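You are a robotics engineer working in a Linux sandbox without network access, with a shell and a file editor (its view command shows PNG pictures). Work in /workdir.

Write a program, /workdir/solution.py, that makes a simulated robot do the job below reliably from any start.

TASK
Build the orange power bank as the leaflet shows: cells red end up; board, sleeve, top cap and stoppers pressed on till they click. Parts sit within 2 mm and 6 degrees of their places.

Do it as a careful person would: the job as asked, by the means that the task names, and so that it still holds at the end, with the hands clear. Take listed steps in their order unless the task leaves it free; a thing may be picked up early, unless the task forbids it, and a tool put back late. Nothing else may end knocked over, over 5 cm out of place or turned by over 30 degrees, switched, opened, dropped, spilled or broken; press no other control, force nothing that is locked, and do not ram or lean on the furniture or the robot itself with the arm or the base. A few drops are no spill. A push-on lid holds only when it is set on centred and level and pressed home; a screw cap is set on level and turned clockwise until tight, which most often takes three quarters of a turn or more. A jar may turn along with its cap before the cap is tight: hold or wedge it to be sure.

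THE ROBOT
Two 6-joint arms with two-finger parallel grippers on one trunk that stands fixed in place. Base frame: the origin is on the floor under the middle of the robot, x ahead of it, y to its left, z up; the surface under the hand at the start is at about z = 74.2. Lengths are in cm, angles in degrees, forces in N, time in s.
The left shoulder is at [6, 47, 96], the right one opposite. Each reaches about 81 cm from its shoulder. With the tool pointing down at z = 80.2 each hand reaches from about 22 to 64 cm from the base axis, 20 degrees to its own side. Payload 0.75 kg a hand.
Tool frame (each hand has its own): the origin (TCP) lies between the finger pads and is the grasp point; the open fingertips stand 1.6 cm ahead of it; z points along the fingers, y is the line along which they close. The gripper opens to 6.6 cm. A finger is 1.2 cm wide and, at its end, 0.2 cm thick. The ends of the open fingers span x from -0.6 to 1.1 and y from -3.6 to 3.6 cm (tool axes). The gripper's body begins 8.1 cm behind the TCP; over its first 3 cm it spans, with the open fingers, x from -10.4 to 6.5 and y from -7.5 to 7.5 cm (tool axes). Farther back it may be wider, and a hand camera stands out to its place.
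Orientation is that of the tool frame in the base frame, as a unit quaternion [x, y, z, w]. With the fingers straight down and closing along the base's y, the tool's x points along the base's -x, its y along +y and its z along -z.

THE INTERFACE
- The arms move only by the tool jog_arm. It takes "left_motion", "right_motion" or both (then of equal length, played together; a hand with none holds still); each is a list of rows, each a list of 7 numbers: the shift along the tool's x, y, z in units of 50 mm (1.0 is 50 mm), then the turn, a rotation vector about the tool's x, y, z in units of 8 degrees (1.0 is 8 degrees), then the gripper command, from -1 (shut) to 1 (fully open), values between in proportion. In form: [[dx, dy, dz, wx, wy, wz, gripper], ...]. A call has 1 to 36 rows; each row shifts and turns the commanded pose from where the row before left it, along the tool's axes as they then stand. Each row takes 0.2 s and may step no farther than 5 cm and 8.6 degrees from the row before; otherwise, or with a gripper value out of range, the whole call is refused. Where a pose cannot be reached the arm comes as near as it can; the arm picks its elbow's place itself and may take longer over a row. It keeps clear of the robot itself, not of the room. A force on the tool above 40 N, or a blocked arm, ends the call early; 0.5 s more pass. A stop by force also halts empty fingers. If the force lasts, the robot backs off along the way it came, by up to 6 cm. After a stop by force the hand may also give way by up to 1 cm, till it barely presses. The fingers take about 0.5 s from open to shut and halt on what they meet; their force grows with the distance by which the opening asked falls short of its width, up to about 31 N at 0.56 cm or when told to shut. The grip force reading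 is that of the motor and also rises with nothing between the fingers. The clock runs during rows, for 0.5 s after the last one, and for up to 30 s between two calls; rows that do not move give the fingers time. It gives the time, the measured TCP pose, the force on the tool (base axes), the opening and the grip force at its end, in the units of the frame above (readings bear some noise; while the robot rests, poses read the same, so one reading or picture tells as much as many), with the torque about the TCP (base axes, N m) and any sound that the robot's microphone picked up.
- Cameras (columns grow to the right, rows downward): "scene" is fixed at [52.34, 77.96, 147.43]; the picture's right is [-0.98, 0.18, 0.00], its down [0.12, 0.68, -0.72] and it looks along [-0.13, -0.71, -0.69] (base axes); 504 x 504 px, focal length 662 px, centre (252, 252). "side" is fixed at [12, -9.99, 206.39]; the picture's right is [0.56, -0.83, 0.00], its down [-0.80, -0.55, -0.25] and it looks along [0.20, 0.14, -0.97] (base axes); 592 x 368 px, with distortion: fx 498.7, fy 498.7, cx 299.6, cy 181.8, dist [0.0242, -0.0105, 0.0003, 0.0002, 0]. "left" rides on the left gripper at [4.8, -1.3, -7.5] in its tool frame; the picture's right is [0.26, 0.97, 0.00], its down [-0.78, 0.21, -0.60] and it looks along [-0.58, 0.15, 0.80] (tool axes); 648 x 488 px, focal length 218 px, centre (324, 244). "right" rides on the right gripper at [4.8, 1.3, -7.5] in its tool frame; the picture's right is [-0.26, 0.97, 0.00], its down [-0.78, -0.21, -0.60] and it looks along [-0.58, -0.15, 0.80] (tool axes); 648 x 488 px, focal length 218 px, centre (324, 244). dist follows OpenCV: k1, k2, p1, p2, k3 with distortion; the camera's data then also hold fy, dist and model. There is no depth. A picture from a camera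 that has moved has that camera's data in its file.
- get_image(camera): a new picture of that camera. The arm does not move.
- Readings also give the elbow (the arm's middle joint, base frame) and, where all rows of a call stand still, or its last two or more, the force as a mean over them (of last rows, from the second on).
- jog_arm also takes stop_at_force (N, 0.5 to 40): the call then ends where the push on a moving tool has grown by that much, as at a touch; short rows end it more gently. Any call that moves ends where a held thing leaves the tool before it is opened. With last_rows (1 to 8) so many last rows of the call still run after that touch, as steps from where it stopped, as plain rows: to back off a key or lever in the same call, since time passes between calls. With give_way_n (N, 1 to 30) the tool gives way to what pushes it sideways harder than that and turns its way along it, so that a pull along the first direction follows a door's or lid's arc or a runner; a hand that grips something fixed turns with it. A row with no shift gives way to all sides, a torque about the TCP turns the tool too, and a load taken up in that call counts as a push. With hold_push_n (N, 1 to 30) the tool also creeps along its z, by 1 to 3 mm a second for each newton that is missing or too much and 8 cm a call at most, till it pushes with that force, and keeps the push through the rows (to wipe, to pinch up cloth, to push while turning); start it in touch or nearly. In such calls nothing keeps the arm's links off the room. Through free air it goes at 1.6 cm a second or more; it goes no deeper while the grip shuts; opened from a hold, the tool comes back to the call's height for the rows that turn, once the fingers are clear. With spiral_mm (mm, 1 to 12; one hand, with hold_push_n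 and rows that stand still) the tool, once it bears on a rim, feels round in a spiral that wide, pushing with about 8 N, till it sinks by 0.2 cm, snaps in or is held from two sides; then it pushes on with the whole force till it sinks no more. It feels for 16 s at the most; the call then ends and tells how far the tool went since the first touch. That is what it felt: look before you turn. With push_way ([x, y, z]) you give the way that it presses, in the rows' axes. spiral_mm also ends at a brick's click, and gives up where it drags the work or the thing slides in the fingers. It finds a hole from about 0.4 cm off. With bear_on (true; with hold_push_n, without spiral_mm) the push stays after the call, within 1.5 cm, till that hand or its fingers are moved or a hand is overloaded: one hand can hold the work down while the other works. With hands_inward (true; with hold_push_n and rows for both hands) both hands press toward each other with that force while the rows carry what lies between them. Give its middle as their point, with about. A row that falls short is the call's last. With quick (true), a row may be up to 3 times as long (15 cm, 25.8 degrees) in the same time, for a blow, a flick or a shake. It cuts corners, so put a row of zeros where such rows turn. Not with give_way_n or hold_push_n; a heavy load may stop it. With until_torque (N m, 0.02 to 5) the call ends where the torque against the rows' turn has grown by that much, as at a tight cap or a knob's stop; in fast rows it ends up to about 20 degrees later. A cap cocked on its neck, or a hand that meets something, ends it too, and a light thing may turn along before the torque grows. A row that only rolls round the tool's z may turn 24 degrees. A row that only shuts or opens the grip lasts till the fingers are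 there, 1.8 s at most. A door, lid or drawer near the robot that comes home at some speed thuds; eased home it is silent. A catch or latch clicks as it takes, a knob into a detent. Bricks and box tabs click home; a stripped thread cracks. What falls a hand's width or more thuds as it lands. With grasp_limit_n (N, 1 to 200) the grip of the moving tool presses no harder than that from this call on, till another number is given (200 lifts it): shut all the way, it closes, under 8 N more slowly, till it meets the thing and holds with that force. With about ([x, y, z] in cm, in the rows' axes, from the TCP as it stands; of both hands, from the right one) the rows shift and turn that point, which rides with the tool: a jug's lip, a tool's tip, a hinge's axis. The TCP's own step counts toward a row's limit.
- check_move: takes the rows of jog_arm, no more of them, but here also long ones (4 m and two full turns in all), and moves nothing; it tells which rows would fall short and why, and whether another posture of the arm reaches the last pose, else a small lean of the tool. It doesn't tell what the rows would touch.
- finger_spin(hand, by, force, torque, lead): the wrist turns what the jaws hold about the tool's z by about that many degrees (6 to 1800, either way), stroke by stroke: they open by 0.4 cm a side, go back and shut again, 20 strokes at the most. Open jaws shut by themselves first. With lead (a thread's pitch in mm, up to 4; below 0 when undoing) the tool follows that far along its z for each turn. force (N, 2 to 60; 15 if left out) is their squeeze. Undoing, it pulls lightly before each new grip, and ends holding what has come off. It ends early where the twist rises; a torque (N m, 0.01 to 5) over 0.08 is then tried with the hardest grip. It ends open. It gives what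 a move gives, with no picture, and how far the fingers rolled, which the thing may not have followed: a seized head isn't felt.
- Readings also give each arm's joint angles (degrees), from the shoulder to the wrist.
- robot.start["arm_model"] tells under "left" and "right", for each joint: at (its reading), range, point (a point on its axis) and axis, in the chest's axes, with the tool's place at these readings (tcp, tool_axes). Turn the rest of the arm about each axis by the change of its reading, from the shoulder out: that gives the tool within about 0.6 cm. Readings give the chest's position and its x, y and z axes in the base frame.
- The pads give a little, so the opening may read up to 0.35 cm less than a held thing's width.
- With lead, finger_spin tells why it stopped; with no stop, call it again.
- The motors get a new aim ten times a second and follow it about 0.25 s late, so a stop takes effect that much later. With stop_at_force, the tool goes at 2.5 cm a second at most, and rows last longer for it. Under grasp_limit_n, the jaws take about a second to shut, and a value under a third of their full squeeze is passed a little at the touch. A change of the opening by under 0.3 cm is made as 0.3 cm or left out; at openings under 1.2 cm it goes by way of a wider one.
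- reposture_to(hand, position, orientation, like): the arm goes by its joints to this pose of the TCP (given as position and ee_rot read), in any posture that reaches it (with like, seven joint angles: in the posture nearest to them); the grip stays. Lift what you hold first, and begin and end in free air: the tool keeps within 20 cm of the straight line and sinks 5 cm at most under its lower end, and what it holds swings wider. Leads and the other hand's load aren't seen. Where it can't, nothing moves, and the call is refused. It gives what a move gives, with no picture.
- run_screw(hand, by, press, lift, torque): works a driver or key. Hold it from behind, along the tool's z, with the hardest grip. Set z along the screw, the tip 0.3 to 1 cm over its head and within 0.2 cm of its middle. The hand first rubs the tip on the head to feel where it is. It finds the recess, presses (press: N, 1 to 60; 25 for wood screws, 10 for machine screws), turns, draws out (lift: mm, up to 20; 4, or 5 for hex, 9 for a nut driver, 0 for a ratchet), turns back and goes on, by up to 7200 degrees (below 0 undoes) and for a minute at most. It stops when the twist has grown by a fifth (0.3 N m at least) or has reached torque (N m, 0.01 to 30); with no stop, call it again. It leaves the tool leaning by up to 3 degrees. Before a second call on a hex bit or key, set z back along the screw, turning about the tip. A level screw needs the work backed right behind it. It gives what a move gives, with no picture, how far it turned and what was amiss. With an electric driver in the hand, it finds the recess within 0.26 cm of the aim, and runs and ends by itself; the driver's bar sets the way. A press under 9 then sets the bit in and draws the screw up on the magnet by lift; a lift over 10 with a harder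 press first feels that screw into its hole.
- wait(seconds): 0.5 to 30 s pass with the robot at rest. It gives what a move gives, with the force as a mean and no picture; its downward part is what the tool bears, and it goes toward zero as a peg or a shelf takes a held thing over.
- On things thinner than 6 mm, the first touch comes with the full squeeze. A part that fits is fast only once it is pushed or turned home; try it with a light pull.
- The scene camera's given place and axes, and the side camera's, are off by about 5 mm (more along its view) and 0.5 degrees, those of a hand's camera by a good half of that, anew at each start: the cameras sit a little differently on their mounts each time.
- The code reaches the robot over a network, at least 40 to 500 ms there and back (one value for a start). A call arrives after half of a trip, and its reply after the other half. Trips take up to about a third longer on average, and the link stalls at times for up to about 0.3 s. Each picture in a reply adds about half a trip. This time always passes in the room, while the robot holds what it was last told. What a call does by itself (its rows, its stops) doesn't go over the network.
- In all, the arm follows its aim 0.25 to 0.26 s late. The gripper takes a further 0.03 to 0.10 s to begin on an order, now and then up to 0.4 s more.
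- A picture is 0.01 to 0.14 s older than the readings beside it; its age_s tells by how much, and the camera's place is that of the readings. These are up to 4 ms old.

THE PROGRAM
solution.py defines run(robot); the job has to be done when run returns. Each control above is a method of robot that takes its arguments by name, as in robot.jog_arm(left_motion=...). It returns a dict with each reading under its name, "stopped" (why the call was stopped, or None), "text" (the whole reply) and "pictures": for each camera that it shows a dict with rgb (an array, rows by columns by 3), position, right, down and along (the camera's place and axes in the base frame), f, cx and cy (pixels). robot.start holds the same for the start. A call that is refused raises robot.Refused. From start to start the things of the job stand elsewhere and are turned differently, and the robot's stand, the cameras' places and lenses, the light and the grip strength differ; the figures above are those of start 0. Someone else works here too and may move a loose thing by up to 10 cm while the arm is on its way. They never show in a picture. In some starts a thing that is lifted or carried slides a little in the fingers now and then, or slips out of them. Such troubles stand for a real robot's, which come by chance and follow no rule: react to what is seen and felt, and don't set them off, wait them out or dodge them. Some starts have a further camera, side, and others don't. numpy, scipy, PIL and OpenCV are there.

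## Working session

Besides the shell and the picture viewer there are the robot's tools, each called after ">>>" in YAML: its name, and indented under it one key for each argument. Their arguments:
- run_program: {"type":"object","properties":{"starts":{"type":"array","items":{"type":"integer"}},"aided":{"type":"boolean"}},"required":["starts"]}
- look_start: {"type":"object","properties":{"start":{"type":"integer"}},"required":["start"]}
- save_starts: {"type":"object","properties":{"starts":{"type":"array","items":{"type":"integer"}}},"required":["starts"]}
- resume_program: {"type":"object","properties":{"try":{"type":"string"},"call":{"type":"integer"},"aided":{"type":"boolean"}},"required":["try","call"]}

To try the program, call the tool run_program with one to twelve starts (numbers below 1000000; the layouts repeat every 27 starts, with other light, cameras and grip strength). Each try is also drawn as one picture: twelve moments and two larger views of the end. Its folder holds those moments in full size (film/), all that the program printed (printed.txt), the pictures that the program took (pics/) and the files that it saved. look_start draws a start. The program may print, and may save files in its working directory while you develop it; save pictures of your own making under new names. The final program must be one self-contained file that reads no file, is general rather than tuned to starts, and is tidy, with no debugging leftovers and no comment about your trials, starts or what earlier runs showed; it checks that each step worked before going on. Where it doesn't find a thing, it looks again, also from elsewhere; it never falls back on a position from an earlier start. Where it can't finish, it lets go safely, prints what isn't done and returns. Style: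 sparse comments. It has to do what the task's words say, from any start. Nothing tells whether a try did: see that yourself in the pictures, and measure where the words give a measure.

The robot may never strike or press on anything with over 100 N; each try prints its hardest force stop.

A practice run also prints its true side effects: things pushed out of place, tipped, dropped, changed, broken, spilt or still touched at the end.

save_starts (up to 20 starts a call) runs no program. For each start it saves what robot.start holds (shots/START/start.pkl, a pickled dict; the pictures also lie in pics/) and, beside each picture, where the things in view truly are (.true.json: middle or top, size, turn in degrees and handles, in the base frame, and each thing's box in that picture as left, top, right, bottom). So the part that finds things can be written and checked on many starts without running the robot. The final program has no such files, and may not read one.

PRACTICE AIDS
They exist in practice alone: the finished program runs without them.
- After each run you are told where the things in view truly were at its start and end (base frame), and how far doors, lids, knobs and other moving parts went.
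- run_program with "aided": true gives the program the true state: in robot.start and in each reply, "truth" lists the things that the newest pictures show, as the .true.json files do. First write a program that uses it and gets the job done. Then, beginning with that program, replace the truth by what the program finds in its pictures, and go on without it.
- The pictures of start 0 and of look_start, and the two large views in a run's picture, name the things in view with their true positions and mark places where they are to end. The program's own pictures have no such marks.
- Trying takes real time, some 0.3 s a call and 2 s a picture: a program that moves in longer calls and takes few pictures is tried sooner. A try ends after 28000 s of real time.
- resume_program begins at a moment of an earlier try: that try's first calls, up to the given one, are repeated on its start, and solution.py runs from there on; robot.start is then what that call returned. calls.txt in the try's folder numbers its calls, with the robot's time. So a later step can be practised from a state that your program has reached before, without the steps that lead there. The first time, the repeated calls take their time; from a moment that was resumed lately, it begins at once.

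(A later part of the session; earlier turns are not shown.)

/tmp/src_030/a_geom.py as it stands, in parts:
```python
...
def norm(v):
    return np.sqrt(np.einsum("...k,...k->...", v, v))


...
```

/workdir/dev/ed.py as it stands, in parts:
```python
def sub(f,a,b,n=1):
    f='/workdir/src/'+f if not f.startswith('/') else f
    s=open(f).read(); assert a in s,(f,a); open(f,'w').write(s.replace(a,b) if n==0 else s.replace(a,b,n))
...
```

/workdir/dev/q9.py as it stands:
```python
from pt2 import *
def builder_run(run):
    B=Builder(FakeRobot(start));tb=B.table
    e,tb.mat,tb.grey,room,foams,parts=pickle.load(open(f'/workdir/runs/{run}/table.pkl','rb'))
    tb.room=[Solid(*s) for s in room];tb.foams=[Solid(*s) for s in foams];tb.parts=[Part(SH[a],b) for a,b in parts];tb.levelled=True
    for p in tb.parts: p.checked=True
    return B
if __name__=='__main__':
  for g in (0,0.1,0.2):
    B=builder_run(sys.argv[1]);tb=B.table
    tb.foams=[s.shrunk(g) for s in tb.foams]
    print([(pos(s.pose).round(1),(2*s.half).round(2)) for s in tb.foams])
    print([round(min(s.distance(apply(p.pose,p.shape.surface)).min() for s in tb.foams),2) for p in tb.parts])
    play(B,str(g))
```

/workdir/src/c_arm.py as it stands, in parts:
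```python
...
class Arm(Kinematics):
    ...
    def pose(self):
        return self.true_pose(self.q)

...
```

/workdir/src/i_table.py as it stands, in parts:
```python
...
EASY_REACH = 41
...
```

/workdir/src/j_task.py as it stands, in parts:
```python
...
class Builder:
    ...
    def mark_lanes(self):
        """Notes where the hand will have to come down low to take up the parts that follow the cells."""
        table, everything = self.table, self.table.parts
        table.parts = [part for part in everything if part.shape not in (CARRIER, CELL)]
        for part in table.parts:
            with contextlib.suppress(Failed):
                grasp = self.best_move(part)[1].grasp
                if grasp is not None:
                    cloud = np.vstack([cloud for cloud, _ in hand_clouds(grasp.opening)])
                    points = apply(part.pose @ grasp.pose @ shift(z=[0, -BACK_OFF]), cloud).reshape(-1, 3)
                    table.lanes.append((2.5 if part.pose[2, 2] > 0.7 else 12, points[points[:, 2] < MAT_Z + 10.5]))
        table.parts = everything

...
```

```bash
cd /workdir && cat src/i_table.py
```

```text
from h_hand import *  #DEV


# ---------------------------------------------------------------- finding things

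CORNER, SCALE, SIZE = np.array([14.0, -22.0]), 0.15, (400, 560)
MAT_SIZE, MAT_THICKNESS = np.array([35.0, 50.0]), 0.2
EASY_REACH = 41


def ramp(value, low, high):
    return np.clip((value - low) / (high - low), 0, 1)


def tint(view, grey, colour):
    """How much each pixel has of a colour, the mat's grey being known."""
    r, g, b = np.moveaxis(cv2.GaussianBlur(view.rgb.astype(np.float32), (0, 0), 0.7) / grey, -1, 0)
    light = (r + g + b) / 3
    r, g, b = (channel / (light + 0.1) for channel in (r, g, b))
    return {"green": lambda: ramp(g - np.maximum(r, b), 0.04, 0.14),
            "orange": lambda: ramp(r - b, 0.4, 0.65) * ramp(g - b, 0.1, 0.2),
            "blue": lambda: ramp(b - g, 0.08, 0.2) * ramp(g - r, 0.55, 0.35),
            "pink": lambda: ramp(r - g, 0.1, 0.2) * ramp(g - b, 0.22, 0.14),
            "dark": lambda: ramp(light, 0.85, 0.5) * ramp(np.abs(r - b), 0.35, 0.2)}[colour]()


def corneredness(view, solids):
    free = cv2.erode(view.without(solids), np.ones((3, 3)))[..., None]
    x, y = (slope * free for slope in view.slope(0.7))
    size = norm(x) + norm(y) + 0.06
    xx, xy, yy = (cv2.GaussianBlur(np.sum(a * b, -1) / size ** 2, (0, 0), 3.5) for a, b in ((x, x), (x, y), (y, y)))
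    return np.sqrt(np.maximum(xx + yy - np.hypot(xx - yy, 2 * xy), 0))


def chart(views, images, z, solids=()):
    """The mean of the images on a level plane, leaving out what the solids hide."""
    total = weights = 0
    xs, ys = (CORNER[k] + SCALE * np.arange(SIZE[k], dtype=np.float32) for k in (0, 1))
    for view, image in zip(views, images):
        flat, seen, _ = view.laid_on(shift(*CORNER, z), SCALE, SIZE, image, view.without(solids))
        x, y, height = pos(view.pose) - z * UP
        weight = seen * height ** 2 / (height ** 2 + (xs - x) ** 2 + (ys[:, None] - y) ** 2) ** 2 * 400
        weight = weight.reshape(weight.shape + (1,) * (flat.ndim - 2))
        total, weights = total + weight * flat, weights + weight
    return (total / (weights + 0.02)).astype(np.float32)


def peaks(score, count, apart):
    """Places and pixels of the chart's highest peaks."""
    size = int(apart / SCALE) * 2 + 1
    rows, columns = np.nonzero((score == cv2.dilate(score, np.ones((size, size)))) & (score > 0))
    order = np.argsort(-score[rows, columns])[:count]
    return [(CORNER + SCALE * np.array([j, i]), (i, j)) for i, j in zip(rows[order], columns[order])]


def edge_field(image, faint):
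    """The way in which the edges run, as the cosine and sine of twice their angle; short where they are faint."""
    x, y = (cv2.Sobel(image, -1, k, 1 - k).reshape(image.shape) for k in (1, 0))
    return np.sum([x * x - y * y, 2 * x * y], -1) / (np.sum(x * x + y * y, -1) + faint ** 2)


def footprints(layer, length, width, count):
    """Where a rectangle stands out in a chart, of a tint by its area, of colours by its outline: score, place, yaw."""
    side = span(np.hypot(length, width) / 2 + 1.5, SCALE)
    points = np.stack(np.broadcast_arrays(side, side[:, None], 0), -1)
    yaws = np.arange(0, 180, 6) * DEG if abs(length - width) > 0.1 else np.zeros(1)
    block = prism(length, width, -9, 9, 0.3 if len(yaws) > 1 else length / 2)
    distances = np.float32([block.moved(turn(2, yaw)).distance(points) for yaw in yaws])
    if layer.ndim == 2:
        areas = [(np.float32(d < 0), np.clip(0.75 - np.abs(d - 0.75), 0, 0.4)) for d in distances]
        scores = [cv2.filter2D(layer, -1, inside / inside.sum() - 0.7 * around / around.sum()) for inside, around in areas]
    else:
        lines = edge_field(layer, 80)
        rims = [edge_field(np.tanh(d / 0.15)[..., None], 2) for d in distances]
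        scores = [sum(cv2.filter2D(line, -1, kernel) for line, kernel in zip(lines, rim)) / np.hypot(*rim).sum()
                  for rim in rims]
    best, which = np.max(scores, 0), np.argmax(scores, 0)
    return [(best[at], place, yaws[which[at]]) for place, at in peaks(best, count, min(length, width) * 0.8)]


def nearest_views(views, place, count=5):
    seen = [view for view in views if view.shows(view.project(place[None]))[0]]
    return sorted(seen, key=lambda view: norm(pos(view.pose) - place))[:count]


def find_leaflet(views, mat):
    """The leaflet leans back beyond the mat; its print is sharp on the plane where it stands."""
    greys = [view.rgb.mean(2, dtype=np.float32) for view in views]
    prints = [np.tanh((cv2.GaussianBlur(g, (0, 0), 1.5) - cv2.GaussianBlur(g, (0, 0), 5)) / 10) for g in greys]

    def sharpness(foot):
        plane = foot @ shift(y=-18) @ turn(1, np.pi / 2) @ turn(2, np.pi / 2)
        flats = np.array([flat * seen for flat, seen, _ in
                          (view.laid_on(plane, 0.4, (90, 45), image) for view, image in zip(views, prints))])
        return np.sum(flats.sum(0) ** 2 - (flats ** 2).sum(0))

    beyond, yaw = grid(np.arange(1, 15, 0.7), span(9, 3) * DEG).T
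    feet = placed(mat[0] + MAT_SIZE[0] / 2 + beyond, mat[1], MAT_Z, yaw) @ turn(1, LEAFLET_LEAN)
    return prism(4, MAT_SIZE[1] + 4, 0, 28, at=(2, 0)).moved(max(feet, key=sharpness))


LEAFLET_LEAN = 20 * DEG
UPRIGHT, ON_FACE, ON_END, ON_HEAD = np.eye(4), turn(0, np.pi / 2), turn(1, np.pi / 2), turn(0, np.pi)
# How many there are of a shape, how they mostly lie, and at what share of their height they show best.
Kind = collections.namedtuple("Kind", "count lies plainest")
KIT = {SLEEVE: Kind(1, [ON_FACE, UPRIGHT, ON_END], 1.0), CELL: Kind(6, [UPRIGHT, ON_FACE], 0.55),
       CARRIER: Kind(1, [UPRIGHT], 1.0), CAP: Kind(1, [UPRIGHT], 1.0), FRAME: Kind(1, [UPRIGHT], 0.7),
       BOARD: Kind(1, [UPRIGHT], 0.3), STOPPER: Kind(2, [UPRIGHT, ON_END, ON_HEAD], 0.6)}
ROBOT = ([prism(30, 140, 60, 88), prism(37, 140, 60, 81)]
         + [prism(19, 19, 70, 104, 9.5, at=(6, y)) for y in (47, -47)])


def attitudes(shape, tilted):
    """Turns that cover the ways in which a part can lie: flat on a face, or tilted."""
    found = []
    for pitch in range(0, 181, 15):
        count = 1 if shape is CELL else max(2 * round(6 * np.sin(pitch * DEG)), 1)
        for roll in np.arange(count) * 180 / count:
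            if tilted != (pitch % 90 == roll % 90 == 0):
                yaws = np.arange(0, 360 if pitch % 180 else 1 if shape is CELL else 180, 12)
                found += list(turn(2, yaws * DEG) @ turn(1, pitch * DEG) @ turn(2, roll * DEG))
    return found


def relief(solids):
    """A chart of how high the solids stand above the mat."""
    heights = np.zeros(SIZE[::-1], np.float32)
    for solid in sorted(solids, key=lambda solid: solid.corners[:, 2].max()):
        rim = cv2.convexHull(np.int32(np.round((solid.corners[:, :2] - CORNER) / SCALE)))
        cv2.fillConvexPoly(heights, rim, solid.corners[:, 2].max() - MAT_Z)
    return heights


def stopper_poses(place, floor=MAT_Z):
    return [lying(STOPPER, T, place, 0, floor) for T in attitudes(STOPPER, False)]


def sureness(result):
    """A match's support, marked down where little of the part is seen."""
    return (result.support * result.count + 6) / (result.count + 25)


def distinct(shape, results, solids):
    """The fair matches, the best first, that lie neither in each other nor in the solids."""
    kept = []
    for result in sorted(results, key=lambda result: (0.45 - result.support) * result.count):
        part = Part(shape, result.pose)
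        if result.support > 0.45 and all(solid.distance(pos(part.middle)) > 0 for solid in solids):
            kept.append(result)
            solids = solids + [part.hull]
    return kept


def top_end_up(pose, views):
    """The lying sleeve's pose with the right end as its top: the lettering is nearer to that end."""
    spots = grid(span(2.4, 0.1), [2.6 * np.sign(pose[2, 1])], 4.35 + span(2.2, 0.1))
    side = 0
    for view in views:
        pixels = view.project(apply(pose, spots))
        if view.shows(pixels).mean() > 0.9:
            colour = lookup(view.rgb, pixels).astype(float)
            pale = colour[:, 2] / (colour[:, 0] + 1)
            side += ramp(pale - np.median(pale), 0.08, 0.25) * view.shows(pixels) @ (spots[:, 2] - 4.35)
    return pose if side >= 0 else pose @ shift(z=8.7) @ turn(1, np.pi)


class Table:
    """What is known of the parts and of the things round them."""

    def __init__(self):
        self.parts, self.lost, self.foams, self.room = [], [], [], list(ROBOT)
        self.grey = self.stack = self.views = None
        self.mat = CORNER + SCALE * np.array(SIZE) / 2
        self.levelled = False
        self.ruled_out, self.lanes = [], []
        self.give = 0.0  # How far the hand may brush into foam and loose parts, where there is no other way.

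    def solids(self, *but):
        """All that is in the way, but these parts. The things of the other job lie low, right of the mat."""
        edge = min([self.mat[1] - MAT_SIZE[1] / 2 - 2.5] + [pos(part.middle)[1] - 6.5 for part in self.parts])
        other_job = prism(MAT_SIZE[0], 40, MAT_Z, MAT_Z + 2.2, at=(self.mat[0], edge - 20))
        yielding = [solid.shrunk(self.give) for solid in solids_of(self.parts, *but, *self.built()) + self.foams]
        return solids_of(self.built(), *but) + yielding + self.room + [other_job]

    def of(self, shape):
        return [part for part in self.parts if part.shape is shape]

    def loose(self, shape):
        return [part for part in self.of(shape) if part.seat is None]

    def built(self):
        return [part for part in self.parts if part.seat is not None]

    def move_stack(self, pose):
        self.stack = placed(*pos(pose)[:2], MAT_Z, yaw_of(pose))
        for part in self.built():
            part.pose = self.stack @ part.seat

    def find_room(self, views):
        """Finds the mat and its leaflet, and leaves room for the next leaflet and for the shelf on the left."""
        colours = chart(views, [view.rgb.astype(np.float32) for view in views], MAT_Z)
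        middle = colours[150:380, 110:240].reshape(-1, 3)
        self.grey = np.median(middle[np.ptp(middle, axis=1) < 0.2 * middle.mean(1)], 0)
        r, g, b = np.moveaxis(colours / self.grey, -1, 0)
        matlike = (np.abs(r - b) < 0.04) & (np.abs(r - g) < 0.04) & (np.abs(g - 1) < 0.3)
        self.mat = peaks(cv2.blur(matlike.astype(np.float32), tuple((MAT_SIZE / SCALE).astype(int))), 1, 5)[0][0]
        far, right = self.mat + MAT_SIZE * [0.5, -0.5]
        other_leaflet = prism(4, 45, 0, 28, at=(2, -25.5)).moved(shift(far + 1, right, MAT_Z) @ turn(1, LEAFLET_LEAN))
        shelf = prism(60, 40, MAT_Z, MAT_Z + 90, at=self.mat + [-38, MAT_SIZE[1] / 2 + 36])
        self.room = ROBOT + [find_leaflet(views, self.mat), other_leaflet, shelf]

    def find_foams(self, views):
        images = [tint(view, self.grey, "pink") for view in views]
        self.foams = []
        for height, least in ((1.85, 40), (0.8, 2)):
            pink = chart(views, images, MAT_Z + height, solids_of(self.parts) + self.foams) > 0.5
            pink = cv2.morphologyEx(pink.astype(np.uint8), cv2.MORPH_OPEN, np.ones((5, 5)))
            for contour in cv2.findContours(pink, cv2.RETR_EXTERNAL, cv2.CHAIN_APPROX_SIMPLE)[0]:
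                middle, size, yaw = cv2.minAreaRect(contour)
                place, size = CORNER + SCALE * np.array(middle), SCALE * (np.array(size) + 1)
                if size.prod() > least and (np.abs(place - self.mat) < MAT_SIZE / 2).all():
                    self.foams.append(prism(*size + 0.4, 0, height).moved(placed(*place, MAT_Z, yaw * DEG)))

    def site_costs(self, places, shoulder):
        """What speaks against building at these places: the reach, and the room that the hand needs at other parts."""
        costs = np.maximum(np.abs(norm(places - shoulder[:2]) - EASY_REACH) - 5, 0)
        for weight, points in self.lanes:
            room = norm(places[:, None] - points[:, :2]).min(1, initial=99) - norm(CARRIER.size[:2]) / 2
            costs += weight * np.interp(room, [-4, 0, 1.5], [1, 0.6, 0])
        return costs

    def free_spots(self, part, shoulders):
        """Places on the mat to put a part, within easy reach of these shoulders, and what speaks against each."""
        places = self.mat + grid(span(15, 1.5), span(22.5, 1.5))
        points = np.c_[places, np.full(len(places), MAT_Z + 0.5)]
        room = np.min([solid.distance(points) for solid in self.solids(part)]
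                      + [*(MAT_SIZE / 2 + 1.5 - np.abs(places - self.mat)).T], 0)
        radius = norm(part.shape.size if part.shape is SLEEVE or part.pose[2, 2] < 0.7 else part.shape.size[:2]) / 2
        costs = np.where(room > 0.65 * radius + 1, 4 / np.maximum(room - 0.85 * radius, 0.5), np.inf)
        costs += norm(places - pos(part.pose)[:2]) / 30
        for shoulder in shoulders:
            costs += np.maximum(np.abs(norm(places - shoulder[:2]) - EASY_REACH) - 7, 0) / 3
        if part.shape is CARRIER:
            costs += self.site_costs(places, shoulders[0])
        if self.built():
            costs += np.maximum(15 - norm(places - pos(self.stack)[:2]), 0) / 2
        chosen = []
        for k in np.argsort(costs):
            if len(chosen) < 6 and np.isfinite(costs[k]) and all(norm(places[k] - places[j]) > 4 for j in chosen):
                chosen.append(k)
        return places[chosen], costs[chosen]

    def in_bounds(self, place):
        near_mat = (np.abs(place - self.mat) < MAT_SIZE / 2 + [9, 11]).all()
        return near_mat and min(solid.distance(np.r_[place, MAT_Z + 0.5]) for solid in self.room) > 1

    def stopper_hints(self, views, count):
        solids = solids_of(self.parts) + self.foams
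        layer = chart(views, [corneredness(view, solids) for view in views], MAT_Z + 0.7, solids)
        places = [place for place, _ in peaks(cv2.GaussianBlur(layer, (0, 0), 2), 120, 1.5)
                  if self.in_bounds(place) and all(norm(place - other) > 1.5 for other in self.ruled_out)]
        places.sort(key=lambda place: place[1] < self.mat[1] - MAT_SIZE[1] / 2 - 1)
        return [stopper_poses(place) for place in places[:count]]

    def hints(self, shape, views, count, lies, floor=MAT_Z):
        """Places where a part of this shape may be, the likeliest first, each with poses to try there."""
        if shape is STOPPER:
            return self.stopper_hints(views, count)
        images = [tint(view, self.grey, shape.colour) if shape.colour else np.float32(view.rgb) for view in views]
        found = []
        for lie in lies:
            size = np.abs(lie[:3, :3]) @ shape.size
            layer = chart(views, images, floor + KIT[shape].plainest * size[2], solids_of(self.parts))
            for score, place, yaw in footprints(layer, *size[:2], count + 8):
                pose = lying(shape, lie, place, yaw, floor)
                if shape is CELL:
                    poses = [pose, pose @ shift(z=6.5) @ turn(1, np.pi)]
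                else:
                    poses = variants(shape, pose, (-4, 0, 4), (0, -9, 9, -18, 18) if shape is BOARD else (0,))
                if score > 0.15 and self.in_bounds(place):
                    found.append((score, poses))
        return [poses for _, poses in sorted(found, key=lambda entry: -entry[0])[:count]]

    def fallen(self, part, views):
        """Where a lost part may have come to rest: in a seat, flat on the mat or on other things, or leaning."""
        shape, step = part.shape, 0.15 if part.shape is STOPPER else 0.3
        for coming in STEPS[len(self.built()):]:
            if coming.shape is shape and self.built():
                yield variants(shape, self.stack @ coming.seat, span(15, 5), (0, -6, 6))
        spots = pos(part.middle)[:2] + grid(span(27 * step, step), span(27 * step, step))
        ground, near = relief(solids_of(self.parts) + self.foams), nearest_views(views, pos(part.middle), 4)
        for tilted in (False, True):
            found = []
            for T in attitudes(shape, tilted):
                body = apply(T, shape.body)
                z = (lookup(ground, (spots[:, None] + body[:, :2] - CORNER) / SCALE) - body[:, 2]).max(1)
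                rise = z + body[:, 2].min()
                places = np.c_[spots, MAT_Z + z][(not tilted) | (rise > 0.03) & (rise < 0.6 + 9 * (shape is CELL))]
                if len(places) and near:
                    pose = shift(*places.mean(0)) @ T @ shift(*-shape.middle)
                    scores = scored(shape, pose, places - places.mean(0), step, near)
                    found.append((scores.max(), shift(*places[scores.argmax()] - places.mean(0)) @ pose))
            for _, pose in sorted(found, key=lambda entry: -entry[0])[:6]:
                yield variants(shape, pose, (-4, 0, 4), (0, -6, 6))

    def settled(self, shape, result, views):
        """The match laid flat on the mat, or on the bare table beside it, unless the pictures speak against that."""
        flat = resting(shape, result.pose)
        place = apply(flat, shape.middle)[0, :2]
        if norm(gap(flat, result.pose)[3:]) > 6 * DEG and shape is not STOPPER:
            return result
        beyond = (np.abs(place - self.mat) - MAT_SIZE / 2).max()
        heights = [0] * int(beyond < 1.5) + [-MAT_THICKNESS] * int(beyond > -0.5)
        again = locate(shape, [flat] + (stopper_poses(place) if shape is STOPPER else []),
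                       grid(span(0.45, 0.15), span(0.45, 0.15), heights), 0.15, views,
                       [0.3, 0.3, 0.02, 0.005, 0.005, 0.1], self.solids())
        sunk = foot(Part(shape, result.pose)) < MAT_Z + min(heights) - 0.2
        lying_cell = shape is CELL and abs(flat[2, 2]) < 0.5
        return again if sunk or lying_cell or again.support > result.support - 0.07 else result

    def is_absurd(self, shape, result):
        """Whether a match cannot be the part: in the table, in another thing, or among the other job's things."""
        part = Part(shape, result.pose)
        place = pos(part.middle)
        if shape is STOPPER:
            buried = np.any([other.hull.distance(apply(part.middle, shape.body)) < 0 for other in self.parts], 0)
            if buried.mean() > 0.35 or any(norm(place - pos(other.middle)) < 1.3 for other in self.of(shape)):
                return True
            if any(norm(place[:2] - other) < 1 for other in self.ruled_out):
                return True
        astray = place[1] < self.mat[1] - MAT_SIZE[1] / 2 - 2 and sureness(result) < 0.65
        return result.count < 40 or astray or self.levelled and foot(part) < MAT_Z - 0.5

    def examine(self, shape, poses, views, within=0.75):
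        """The best match for a part near one of the poses."""
        heights = (-0.1, 0.15, 0.45, 0.8) if self.levelled else span(1.2, 0.3)
        near = nearest_views(views, apply(poses[0], shape.middle)[0])
        shifts = grid(span(within, 0.15), span(within, 0.15), (-0.2, 0) if shape is STOPPER else heights)
        tilt = 0.1 if shape in (BOARD, STOPPER) else 0.04
        spread = [0.3, 0.3, 0.15, tilt, tilt, 0.1]
        result = locate(shape, poses, shifts, 0.15, near, spread, self.solids(), tries=6 if shape is STOPPER else 3)
        if shape is STOPPER and 0.45 < result.support < 0.68:
            tipped = variants(shape, result.pose, (-6, 0, 6), (-20, -10, 10, 20))
            result = max(result, locate(shape, tipped, grid(*[span(0.2, 0.1)] * 3), 0.1, near, spread, self.solids()),
                         key=merit)
        if self.levelled and foot(Part(shape, result.pose)) < MAT_Z + 0.45:
            result = self.settled(shape, result, near)
        note("     hint", shape.name, apply(result.pose, shape.middle)[0], result.pose[2, :3], "%.2f %d" % result[1:3])  #DBG
        if shape is SLEEVE and abs(result.pose[2, 1]) > 0.7:
            result = result._replace(pose=top_end_up(result.pose, near))
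        return result._replace(support=0) if self.is_absurd(shape, result) else result

    def find(self, shape, views):
        """Adds the missing parts of this shape, as far as the pictures show them."""
        kind, results = KIT[shape], []
        wanted, lost = kind.count - len(self.of(shape)), [part for part in self.lost if part.shape is shape]
        if not wanted:
            return
        lies = kind.lies + [ON_HEAD] * (len(kind.lies) == 1 and len(lost))
        for poses in itertools.chain(([part.pose] for part in lost), self.hints(shape, views, wanted + 6, lies),
                                     *(self.fallen(part, views) for part in lost)):
            result = self.examine(shape, poses, views)
            results = distinct(shape, results + [result], solids_of(self.parts))
            if sum(sureness(result) > (0.7 if lost else 0.58) for result in results) >= wanted:
                break
        for result in results[:wanted]:
            part = lost.pop() if lost else Part(shape, None)
            part.pose, part.checked = result.pose, False
            self.parts.append(part)
        self.lost = [part for part in self.lost if part not in self.parts]

    def forget(self, part):
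        self.parts.remove(part)
        self.lost.append(part)
        part.lost_at = part.pose

    def is_gone(self, shape, pose, views, *parts):
        near = nearest_views(views, apply(pose, shape.middle)[0])
        result = fit(shape, pose, near, [0.3, 0.3, 0.05, 0.01, 0.01, 0.05], self.solids(*parts), 0.3)
        note("     there?", shape.name, pos(pose), "%.2f %d" % result[1:3])  #DBG
        return result.count > 40 and result.support < 0.42

    def find_stack(self, views):
        built = self.built()
        top = max((part for part in built if part.shape in (CARRIER, FRAME, SLEEVE, CAP)), key=lambda p: p.seat[2, 3])
        self.parts = [part for part in self.parts if part not in built]
        results = [self.examine(merged(built), [pose @ turn(2, a) @ inv(top.seat) for pose in poses for a in (0, np.pi)], views)
                   for poses in self.hints(top.shape, views, 4, [UPRIGHT], MAT_Z + top.seat[2, 3])]
        self.parts += built
        best = max(results, key=merit, default=None)
        if best and best.support > 0.45:
            self.move_stack(best.pose)

    def update(self, views, held=None):
        """Forgets the parts that are no longer where they were, and looks for all that is missing."""
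        built, self.views = self.built(), views
        for part in [part for part in self.parts if part is not held and part not in built]:
            if self.is_gone(part.shape, part.pose, views, part):
                self.forget(part)
        if built and self.is_gone(merged(built), self.stack, views, *built):
            self.find_stack(views)
        for shape in KIT:
            if shape is STOPPER and len(views) == len(SURVEY):
                self.find_foams(views)
            self.find(shape, views)

    def inspect(self, stopper, views):
        """Judges a stopper anew by close pictures: so small a thing is easily mistaken from afar."""
        place, floor = pos(stopper.middle)[:2], foot(stopper) if foot(stopper) > MAT_Z + 1 else MAT_Z
        self.parts.remove(stopper)
        result = self.examine(STOPPER, [stopper.pose] + stopper_poses(place, floor), views, 1.5)
        for view in views: show(view, STOPPER, result, self.solids(), "inspect%d" % id(view), stopper.pose)  #DBG
        if result.support > 0.55:
            stopper.pose, stopper.checked = result.pose, True
            self.parts.append(stopper)
            return
        self.ruled_out.append(place)
        if stopper.lost_at is not None:
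            stopper.pose = stopper.lost_at
            self.lost.append(stopper)
```

```bash
cd /workdir && cat src/h_hand.py src/c_arm.py
```

```text
from g_plan import *  #DEV


# ---------------------------------------------------------------- handling

# Postures that show the whole mat, and that bend every joint enough to calibrate the arm.
SURVEY = np.array([
    [25, 14, 107, 18, 73, 4], [26, -2, 135, 32, 57, -7], [-4, -1, 133, 24, 48, -42], [37, 33, 78, -21, 84, -62],
    [34, 22, 100, -28, 77, -86], [27, 21, 102, -33, 47, -143], [53, 38, 68, -25, 64, -99], [49, 55, 40, -32, 85, -53],
    [56, 48, 53, 19, 89, 16], [45, 52, 46, 25, 76, 91], [43, 38, 69, -1, 41, 133], [47, 31, 82, 19, 45, 118],
    [27, 14, 112, 29, 41, 75], [3, 2, 119, 9, 38, 134]]) * DEG


class Hand(Arm):
    """An arm that looks, and that keeps itself and what it holds clear of the things on the table."""

    def __init__(self, robot, side, table):
        super().__init__(robot, side)
        self.table = table
        self.target = self.held = self.hold = self.grasp = self.view = None

    def look(self):
        reply = self.robot.get_image(camera=self.side)
        self.listen(reply)
        self.view = View(self, reply["pictures"][self.side])
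        if self.held:
            self.held.pose = self.pose @ self.hold
        log_view(self, self.view)  #DBG
        return self.view

    def clouds(self):
        clouds = hand_clouds(max(self.grip, self.opening))
        if self.held:
            clouds.append((apply(self.hold, self.held.shape.surface), 0.0))
        return clouds

    def travel(self, goal, margin=1.2):
        """Goes to a pose; on long ways with more room, and with an empty hand above the cells' height."""
        ways = [(MAT_Z, margin), (MAT_Z + 11, 0.1)]
        if norm(gap(self.pose, goal)[:2]) > 7:
            ways.insert(0, (MAT_Z, 1.9) if self.held else (MAT_Z + 6.5, 1.2))
        for floor, room in ways:
            path = route(self, goal, self.clouds(), self.table.solids(self.held), floor, 2.2 if self.held else 4, room)
            if path is not None:
                if fumble(self, path): raise Failed("fumbled")  #DBG
                if self.follow(path, rest=1):
                    return
                break
        if not self.held or self.pinching():
            self.mishaps.append(goal)
        raise NoWay("there is no clear way") if path is None else Failed("the arm was stopped on its way")

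    def park(self):
        self.travel(shift(22, 35 * np.sign(self.shoulder[1]), 110) @ DOWN)

    def survey(self, lift):
        """Pictures of the whole table, with the shoulder lifted by that angle."""
        postures = SURVEY - lift * np.eye(6)[1]
        self.grip = WIDE
        self.anchor()
        self.travel(self.true_pose(postures[0]))
        views = [self.look()]
        for q in postures[1:]:
            if not self.follow(self.sweep(self.q, q, 4), rest=1):
                raise Failed("the arm was stopped on its way")
            views.append(self.look())
        return views

    def look_round(self, place, distance, count):
        views = []
        for pose in viewpoints(self, place, distance, count, self.clouds(), self.table.solids(self.held)):
            with contextlib.suppress(NoWay):
                self.travel(pose)
            views.append(self.look())
            if self.held:
                self.view.free = self.view.without(self.held.solids)
        return views

    def close_in(self, goal, point, way, tolerance=0.1):
        """Covers the last centimetre to a pose along a way, correcting as it goes."""
        place, bias = apply(goal, point)[0], self.bias
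        if not self.line(self.poised(goal, point, -way)):
            raise Failed("the hand met something")
        self.nudge(point, place - 0.5 * way)
        for tries in range(5):
            miss = self.nudge(point, place)
            if norm(miss) < tolerance * (1 if tries < 2 else 2):
                break
        if miss @ way < -0.3:
            self.bias = bias
        return miss

    def sink(self, depth):
        """Goes straight down, that far or till it is held up."""
        goal = raised(self.pose, -depth)
        for _ in range(3):
            before = pos(self.pose)[2]
            if self.line(goal, 0.45, learn=0, stop_at_force=14) or before - pos(self.pose)[2] < 0.3:
                break
            if pos(self.pose)[2] < pos(goal)[2] + 0.3 or self.held and not self.pinching():
                break

    def see(self, part):
        """Corrects a loose part's pose by a close picture."""
        view, others = self.look(), self.table.solids(part)
        upright_cell = part.shape is CELL and part.pose[2, 2] > 0.7
        spread = [0.6, 0.6, 0.04, 0.01, 0.01, 0.01 if upright_cell else 0.2]
        result = max((fit(part.shape, part.pose, [view], spread, others, slack) for slack in (0.15, 0.5)), key=merit)
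        if result.support < 0.62:
            guesses = variants(part.shape, part.pose, [0] if upright_cell else span(20, 5))
            shifts = grid(span(1.4, 0.1), span(1.4, 0.1), [0])
            result = max(result, locate(part.shape, guesses, shifts, 0.1, [view], spread, others), key=merit)
        show(view, part.shape, result, others, "see", part.pose)  #DBG
        if result.support < 0.45 or result.count < 20:
            raise Failed(f"the {part.shape.name} is not where it was")
        part.pose = result.pose

    def pinching(self):
        """Whether the fingers stand as far apart as the grasp is wide."""
        return self.opening > 0.05 and -0.45 < self.opening - self.grasp.width < 0.25 + 4 * abs(self.grasp.skew)

    def see_held(self):
        """Finds how the part sits in the fingers. Tells whether it was seen there."""
        view, part = self.look(), self.held
        if not self.pinching():
            return False
        # It can slide up or down between the pads, and swing about the line on which they close.
        others, across = self.table.solids(part), view.tool[:3, 1]
        ahead = unit(np.cross(across, UP))
        pivot = make_pose(apply(view.tool, TIP - 0.5 * UP)[0], np.c_[ahead, across, np.cross(ahead, across)])
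        spread = [0.07, 0.05, 0.15, 0.02, 0.1, 0.02]
        result = fit(part.shape, part.pose, [view], spread, others, 0.15, pivot)
        if result.support < 0.68:
            swung = pivot @ turn(1, span(36, 4) * DEG) @ inv(pivot) @ part.pose
            searches = (([part.pose], span(1.2, 0.1), span(1.2, 0.1)), (swung, span(0.4, 0.1), span(0.8, 0.1) - 0.4))
            slipped = [locate(part.shape, guesses, grid(along, span(0.1, 0.1), up) @ pivot[:3, :3].T, 0.1, [view],
                              spread, others, pivot) for guesses, along, up in searches]

            def credit(found):
                slide = untwist(inv(pivot) @ found.pose @ inv(part.pose) @ pivot)
                return (found.support - 0.5) * min(found.count, 40) - 2.5 * norm(slide[:3]) - 8 * norm(slide[3:])

            pads = apply(view.tool, grid((0.1, 0.5, 0.9), [0], (1.35, 0.6, -0.2)))
            result = max([result] + [found for found in slipped if found.support > 0.55
                                     and Part(part.shape, found.pose).hull.distance(pads).min() < 0], key=credit)
        show(view, part.shape, result, others, "held", part.pose)  #DBG
        if result.support < 0.45:
            return False
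        part.pose, self.hold = result.pose, inv(view.tool) @ result.pose
        return True

    def pick(self, part, grasp):
        self.target, self.grip, self.snapped = part, grasp.opening, False
        for _ in range(2):
            before = part.pose
            self.travel(part.pose @ grasp.pose @ shift(z=-BACK_OFF))
            self.see(part)
            if norm(gap(before @ grasp.pose, part.pose @ grasp.pose)[:3]) < 0.5:
                break
        goal = part.pose @ grasp.pose
        miss = self.close_in(goal, TIP, goal[:3, 2])
        seen, self.grasp = untwist(inv(self.pose) @ goal), grasp
        if norm(miss) < 0.45:
            self.set_grip(0)
        note("  grip", miss, seen[3:] / DEG, self.opening, self.grip_force, "bias", self.bias / DEG)  #DBG
        if not self.pinching():
            self.mishaps.append(goal)
            self.set_grip(grasp.opening)
            self.line(self.pose @ shift(z=-BACK_OFF))
            raise Failed(f"the fingers missed the {part.shape.name}")
        # The fingers centre the part and, unless it sticks askew, turn it square.
        if self.opening < grasp.width + 0.02:
            grasp.pose, grasp.skew = grasp.square, 0
        self.held, self.hold = part, twist(seen * [1, 0, 1, 0, 1, 0]) @ inv(grasp.pose)
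        check = self.pinching if grasp.skew or part.shape is STOPPER else self.see_held
        if not self.line(raised(self.pose, 2.5)) or not check():
            raise Failed(f"the {part.shape.name} did not come up with the hand")

    def release(self, gape):
        """Opens the fingers a little and backs away."""
        part, self.held = self.held, None
        part.pose = self.pose @ self.hold
        self.set_grip(max(self.opening, self.grasp.width) + gape)
        self.line(self.pose @ shift(z=-2.0))
        self.grip = WIDE if self.grasp.width > 0.5 else self.grip
        self.line(self.pose @ shift(z=1.5 - BACK_OFF))

    def put_down(self, goal):
        """Sets the held part down, unless it has slid in the fingers on the way. Tells whether it did."""
        part, hold = self.held, self.hold
        self.travel(raised(goal, 2.0) @ inv(hold))
        if not self.grasp.skew:
            self.see_held()
        if norm(untwist(self.hold @ inv(hold))[3:]) > 8 * DEG:
            return False
        point = pos(self.hold @ shift(*part.shape.middle))
        self.close_in(raised(goal, 0.25) @ inv(self.hold), point, -UP, 0.25)
        self.nudge(point, self.place_of(point) - (pos(self.pose @ self.hold)[2] - pos(goal)[2] + 0.1) * UP, learn=0)
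        self.release(1.8)
        part.pose, part.moves = resting(part.shape, part.pose), part.moves + 1
        self.see(part)
        return True
def fumble(hand, path): return False  #DBG
from b_kin import *  #DEV


# ---------------------------------------------------------------- one arm and its gripper

ROW_UNITS = np.array([5, 5, 5, 8 * DEG, 8 * DEG, 8 * DEG])
WIDE = 6.6
FRICTION_BAND = np.array([0.14, 0.20, 0.42, 0.12, 0.20, 0.12]) * DEG
STIFFNESS = np.array([280, 280, 230, 110, 110, 60])  # N m per radian


class Arm(Kinematics):
    """Moves one hand to true poses, making up for the friction in its joints."""

    def __init__(self, robot, side):
        super().__init__(robot.start, side)
        self.robot, self.side = robot, side
        self.grip = WIDE
        self.snapped, self.mishaps = False, []
        self.note(robot.start)
        self.way, self.bias = np.eye(6)[1], np.zeros((2, 6))
        self.aim = self.pose

    def anchor(self):
        """Orders the arm to stay where it is. Rows only change the order, which a stop leaves unknown."""
        order = self.q + self.lag(self.q, self.way)
        self.aim = self.fk(order)
        try:
            self.note(self.robot.reposture_to(
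                hand=self.side, position=pos(self.aim).tolist(), like=np.insert(order / DEG, 2, 0).tolist(),
                orientation=Rotation.from_matrix(self.aim[:3, :3]).as_quat().tolist()))
        except self.robot.Refused as refusal:
            note("   TEXT anchor refused", refusal)  #DBG
            self.aim = self.fk(self.q)

    def note(self, reply):
        side = self.side
        q = np.array(reply[side + "_joint angles"])[JOINTS] * DEG
        read = make_pose(reply[side + "_position"], Rotation.from_quat(reply[side + "_ee_rot"]).as_matrix())
        trust = 1 / np.array([0.02] * 3 + [0.05 * DEG] * 3 + [0.035 * DEG] * 6)
        A = np.vstack([self.jacobian(q), np.eye(6)]) * trust[:, None]
        self.q = q + np.linalg.lstsq(A, np.r_[gap(self.fk(q), read), np.zeros(6)] * trust, rcond=None)[0]
        self.opening = reply[side + "_opening"]
        self.force = np.array(reply[side + "_force"])
        self.listen(reply)
        trace(self, reply)  #DBG

    def listen(self, reply):
        """Notes a part's clicking home, and its coming off again."""
        for line in reply["text"].splitlines():
            for sound in re.findall(r"\b(snap|click|pop)", line) if line.startswith("heard") else []:
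                self.snapped = sound != "pop"

    @property
    def pose(self):
        return self.true_pose(self.q)

    def lag(self, q, way):
        """How far the order has to lead each joint when it moves that way."""
        lag = FRICTION_BAND * way + self.bias[1] * (1 + way) / 2 + self.bias[0] * (1 - way) / 2
        lag[1] += ((way[1] - 1) * abs(self.gravity(q)[1]) * 0.09 - 0.5) * DEG
        return lag

    def send(self, orders, rest=0, **options):
        """Plays joint orders as rows. Tells whether all of them ran."""
        if not np.isfinite(orders).all():
            raise Failed("the way is out of reach")
        rows = []
        for goal in self.fk(orders):
            size = np.abs(gap(self.aim, goal))
            count = int(max(norm(size[:3]) / 4.8, norm(size[3:]) / (8.4 * DEG))) + 1
            for T in blend(self.aim, goal, np.arange(1, count + 1) / count):
                rows.append(np.round(untwist(inv(self.aim) @ T) / ROW_UNITS, 3))
                self.aim = self.aim @ twist(rows[-1] * ROW_UNITS)
        rows = [[*map(float, row), 2 * self.grip / WIDE - 1] for row in rows + [np.zeros(6)] * rest]
        for first in range(0, len(rows), 36):
            reply = self.robot.jog_arm(**{self.side + "_motion": rows[first:first + 36]}, **options)
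            self.note(reply)
            if reply["stopped"] or "out of reach" in reply["text"]:
                self.way = np.zeros(6)
                self.anchor()
                return False
        return True

    def follow(self, path, learn=0.3, **options):
        """Leads the joints along a path of readings; those that are to stay keep their orders."""
        if not np.isfinite(path).all():
            raise Failed("the way is out of reach")
        moving = np.abs(np.array(path) - self.q).max(0) > 0.02 * DEG
        orders, kept, last = [], self.ik(self.aim), self.q
        for q in path:
            self.way = np.clip(self.way + moving * (q - last) / (0.03 * DEG), -1, 1)
            orders.append(np.where(moving, q + self.lag(q, self.way), kept))
            last = q
        if not self.send(np.array(orders), **options):
            return False
        miss = learn * moving * np.clip(last - self.q, -0.4 * DEG, 0.4 * DEG) * [1, 1, 1, 0.5, 0.5, 0.5]
        self.bias = np.clip(self.bias + miss * np.where([self.way < 0, self.way > 0], 1, 0.3), -0.8 * DEG, 0.8 * DEG)
        return True

    def straight(self, A, B, step):
        """Readings along the straight way from one pose to another, with a gentle start."""
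        d = gap(A, B)
        count = int(max(norm(d[:3]) / step, norm(d[3:]) / (step * 3 * DEG))) + 1
        t = np.arange(1, count + 1) / count
        return self.readings_for(blend(A, B, np.r_[min(0.2 / count, 0.05), t] if count > 1 else t))

    def sweep(self, start, end, step):
        """Readings from one posture to another, with a gentle start and end."""
        poses = self.fk(np.linspace(start, end, 9))
        d = gap(poses[:-1], poses[1:])
        count = int(max(norm(d[:, :3]).sum() / step, norm(d[:, 3:]).sum() / (7 * DEG))) + 1
        t = np.cumsum(np.r_[0.4, np.ones(count), 0.4])
        return start + np.outer(t / t[-1], end - start)

    def line(self, goal, step=1.0, **options):
        return self.follow(self.straight(self.pose, goal, step), rest=1, **options)

    def place_of(self, point):
        return apply(self.pose, point)[0]

    def levered(self, q, point, place):
        """Readings that bring a point of the tool to a place with the wrist left as it is."""
        q = q.copy()
        for _ in range(2):
            T, J = self.true_pose(q), self.jacobian(q)
            here = apply(T, point)[0]
            q[:3] += np.linalg.solve(J[:3, :3] + np.cross(J[3:, :3].T, here - pos(T)).T, place - here)
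        return q

    def nudge(self, point, place, learn=0.5):
        """A small step by the big joints alone, as the wrist's joints stick and jump."""
        q = self.levered(self.q, point, place)
        if abs(q[0] - self.q[0]) < 0.06 * DEG:
            q[0] = self.q[0]
        if not self.follow([q], learn, rest=1):
            raise Failed("the hand met something")
        return self.place_of(point) - place

    def poised(self, goal, point, offset):
        """The pose from which a nudge, against the offset, leads to the goal."""
        return self.true_pose(self.levered(self.readings_for(goal), point, apply(goal, point)[0] + offset))

    def press(self, point, floor, most):
        """Pushes straight down at a point of the tool, harder step by step, till it clicks or is at the floor."""
        order, idle = self.ik(self.aim), self.force[2]
        J, start, push = self.jacobian(self.q), self.place_of(point), 0.0
        lever = J[2] + np.cross(J[3:].T, start - pos(self.pose))[:, 2]
        while not self.snapped and self.force[2] - min(idle, 0) < most - 1.5 and push < 2 * most:
            moved = self.place_of(point) - start
            if norm(moved[:2]) > 0.5 or start[2] + moved[2] < floor:
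                break
            push += np.clip(most - self.force[2], 2, 6)
            if not self.send(np.array([order - push * lever / 100 / STIFFNESS]), rest=1):
                return
            note("   push %.0f" % push, self.force, self.place_of(point) - start, "%.2f" % (self.place_of(point)[2] - floor), self.snapped)  #DBG
        self.way *= 0
        self.send(np.array([self.q + self.lag(self.q, self.way)]))

        self.grip = float(np.clip(opening, 0, WIDE))
        self.send(np.zeros((0, 6)), rest=2)
```

```bash
cd /workdir && cat dev/q13.py; ls runs | tail -15; cat sm; cat lg
```

```text
from q9 import *
j_task.note=lambda *a: print(*a,end=' ') if 'site' in a[0] else 0
for r in sys.argv[1:]:
    B=builder_run(r);tb=B.table
    far,right=tb.mat+MAT_SIZE*[.5,-.5];tb.room[-1]=prism(60, 40, MAT_Z, MAT_Z + 90, at=tb.mat + [-38, MAT_SIZE[1] / 2 + 36])
    play(B,r);print('    stack',pos(tb.stack))
029_start0
030_start109
030_start118
030_start122
030_start129
031_start135
031_start136
031_start137
031_start138
031_start139
031_start140
031_start141
031_start142
031_start143
032_start139
#!/bin/bash
# summary of a run: sm 030
for d in runs/$1*; do echo "--- $d"; grep -nE "==|!!|FUMBLE|TEXT" $d/log.txt | grep -vE "heard: snap$" | sed -E 's/; the commanded pose.*//; s/\s+/ /g' | awk -v all=${2:-0} '{l[NR]=$0} END{for(i=1;i<=NR;i++){bad=0; for(j=i-1;j<=i+1;j++) if(l[j]~/!!|FUMBLE|TEXT/) bad=1; if(bad||all||l[i]~/restage/) print substr(l[i],1,130)}}'; done
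#!/bin/bash
# lg run from [lines]
sed -n "/$2/,\$p" runs/$1/log.txt | grep -vE "there\?|^ \[|inspect1" | sed -E 's/ bias.*//; s/; the commanded pose.*//' | cut -c1-${W:-150} | head -${3:-40}
```

```bash
cd /workdir && cat dev/q9.py | head -60; cd dev; time python q13.py 031_start135 031_start136 031_start141 2>&1 | cut -c1-220
```

```text
from pt2 import *
def builder_run(run):
    B=Builder(FakeRobot(start));tb=B.table
    e,tb.mat,tb.grey,room,foams,parts=pickle.load(open(f'/workdir/runs/{run}/table.pkl','rb'))
    tb.room=[Solid(*s) for s in room];tb.foams=[Solid(*s) for s in foams];tb.parts=[Part(SH[a],b) for a,b in parts];tb.levelled=True
    for p in tb.parts: p.checked=True
    return B
if __name__=='__main__':
  for g in (0,0.1,0.2):
    B=builder_run(sys.argv[1]);tb=B.table
    tb.foams=[s.shrunk(g) for s in tb.foams]
    print([(pos(s.pose).round(1),(2*s.half).round(2)) for s in tb.foams])
    print([round(min(s.distance(apply(p.pose,p.shape.surface)).min() for s in tb.foams),2) for p in tb.parts])
    play(B,str(g))
  site 15.099438349587231   site 5.688079902454216 031_start135 72s car:L16/l6/s0 [30] ce1/0 ce2/0 ce1/0 ce2/0 ce5/0 ce4/12 fra:R19/l18/s0 fr4/6 bo3/0 sle:L62/l32/s0~ sle:R53/l32/s0~ sle:L22/l45/s0 sl4/0 ca6/0 st4/6 st5/
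    stack [33.5  34.25 74.2 ]
  site 13.931123176756508   site 4.539839517458098 031_start136 57s car:L11/l12/s0 [34] ce1/0 ce1/0 ce2/0 ce2/0 ce5/0 ce5/12 fr5/18 bo3/6 sle:L13/l45/s0 sl4/0 ca6/0 st5/12 sto:L23/l6/s30 st2/0
    stack [32.45 25.7  74.2 ]
  site 14.1939500983412   site 7.3929302436193325 031_start141 42s car:L18/l0/s0 [53] ce1/0 ce2/6 ce2/6 ce2/0 ce5/18 cel:L13/l30/s0 ce5/6 fr4/6 bo5/18 sle:L38/l32/s0~ sle:L15/l45/s0 sl4/0 ca6/0 st2/0 st4/12
    stack [58.55 37.55 74.2 ]
real	2m51.453s
user	2m50.213s
sys	0m0.791s
```

```bash
cd /workdir && python - <<'E'
import sys; sys.path.insert(0,'dev')
from ed import *
sub('i_table.py',"costs = np.maximum(np.abs(norm(places - shoulder[:2]) - EASY_REACH) - 5, 0)\n","costs = 1.3 * np.maximum(np.abs(norm(places - shoulder[:2]) - EASY_REACH) - 5, 0)\n")
sub('j_task.py',"(2.5 if part.pose[2, 2] > 0.7 else 12,","(1.5 if part.pose[2, 2] > 0.7 else 11,")
E
rm -rf /tmp/src_033; cp -r src /tmp/src_033; python build.py dbg 8 1500
```

```text
2367 lines
```

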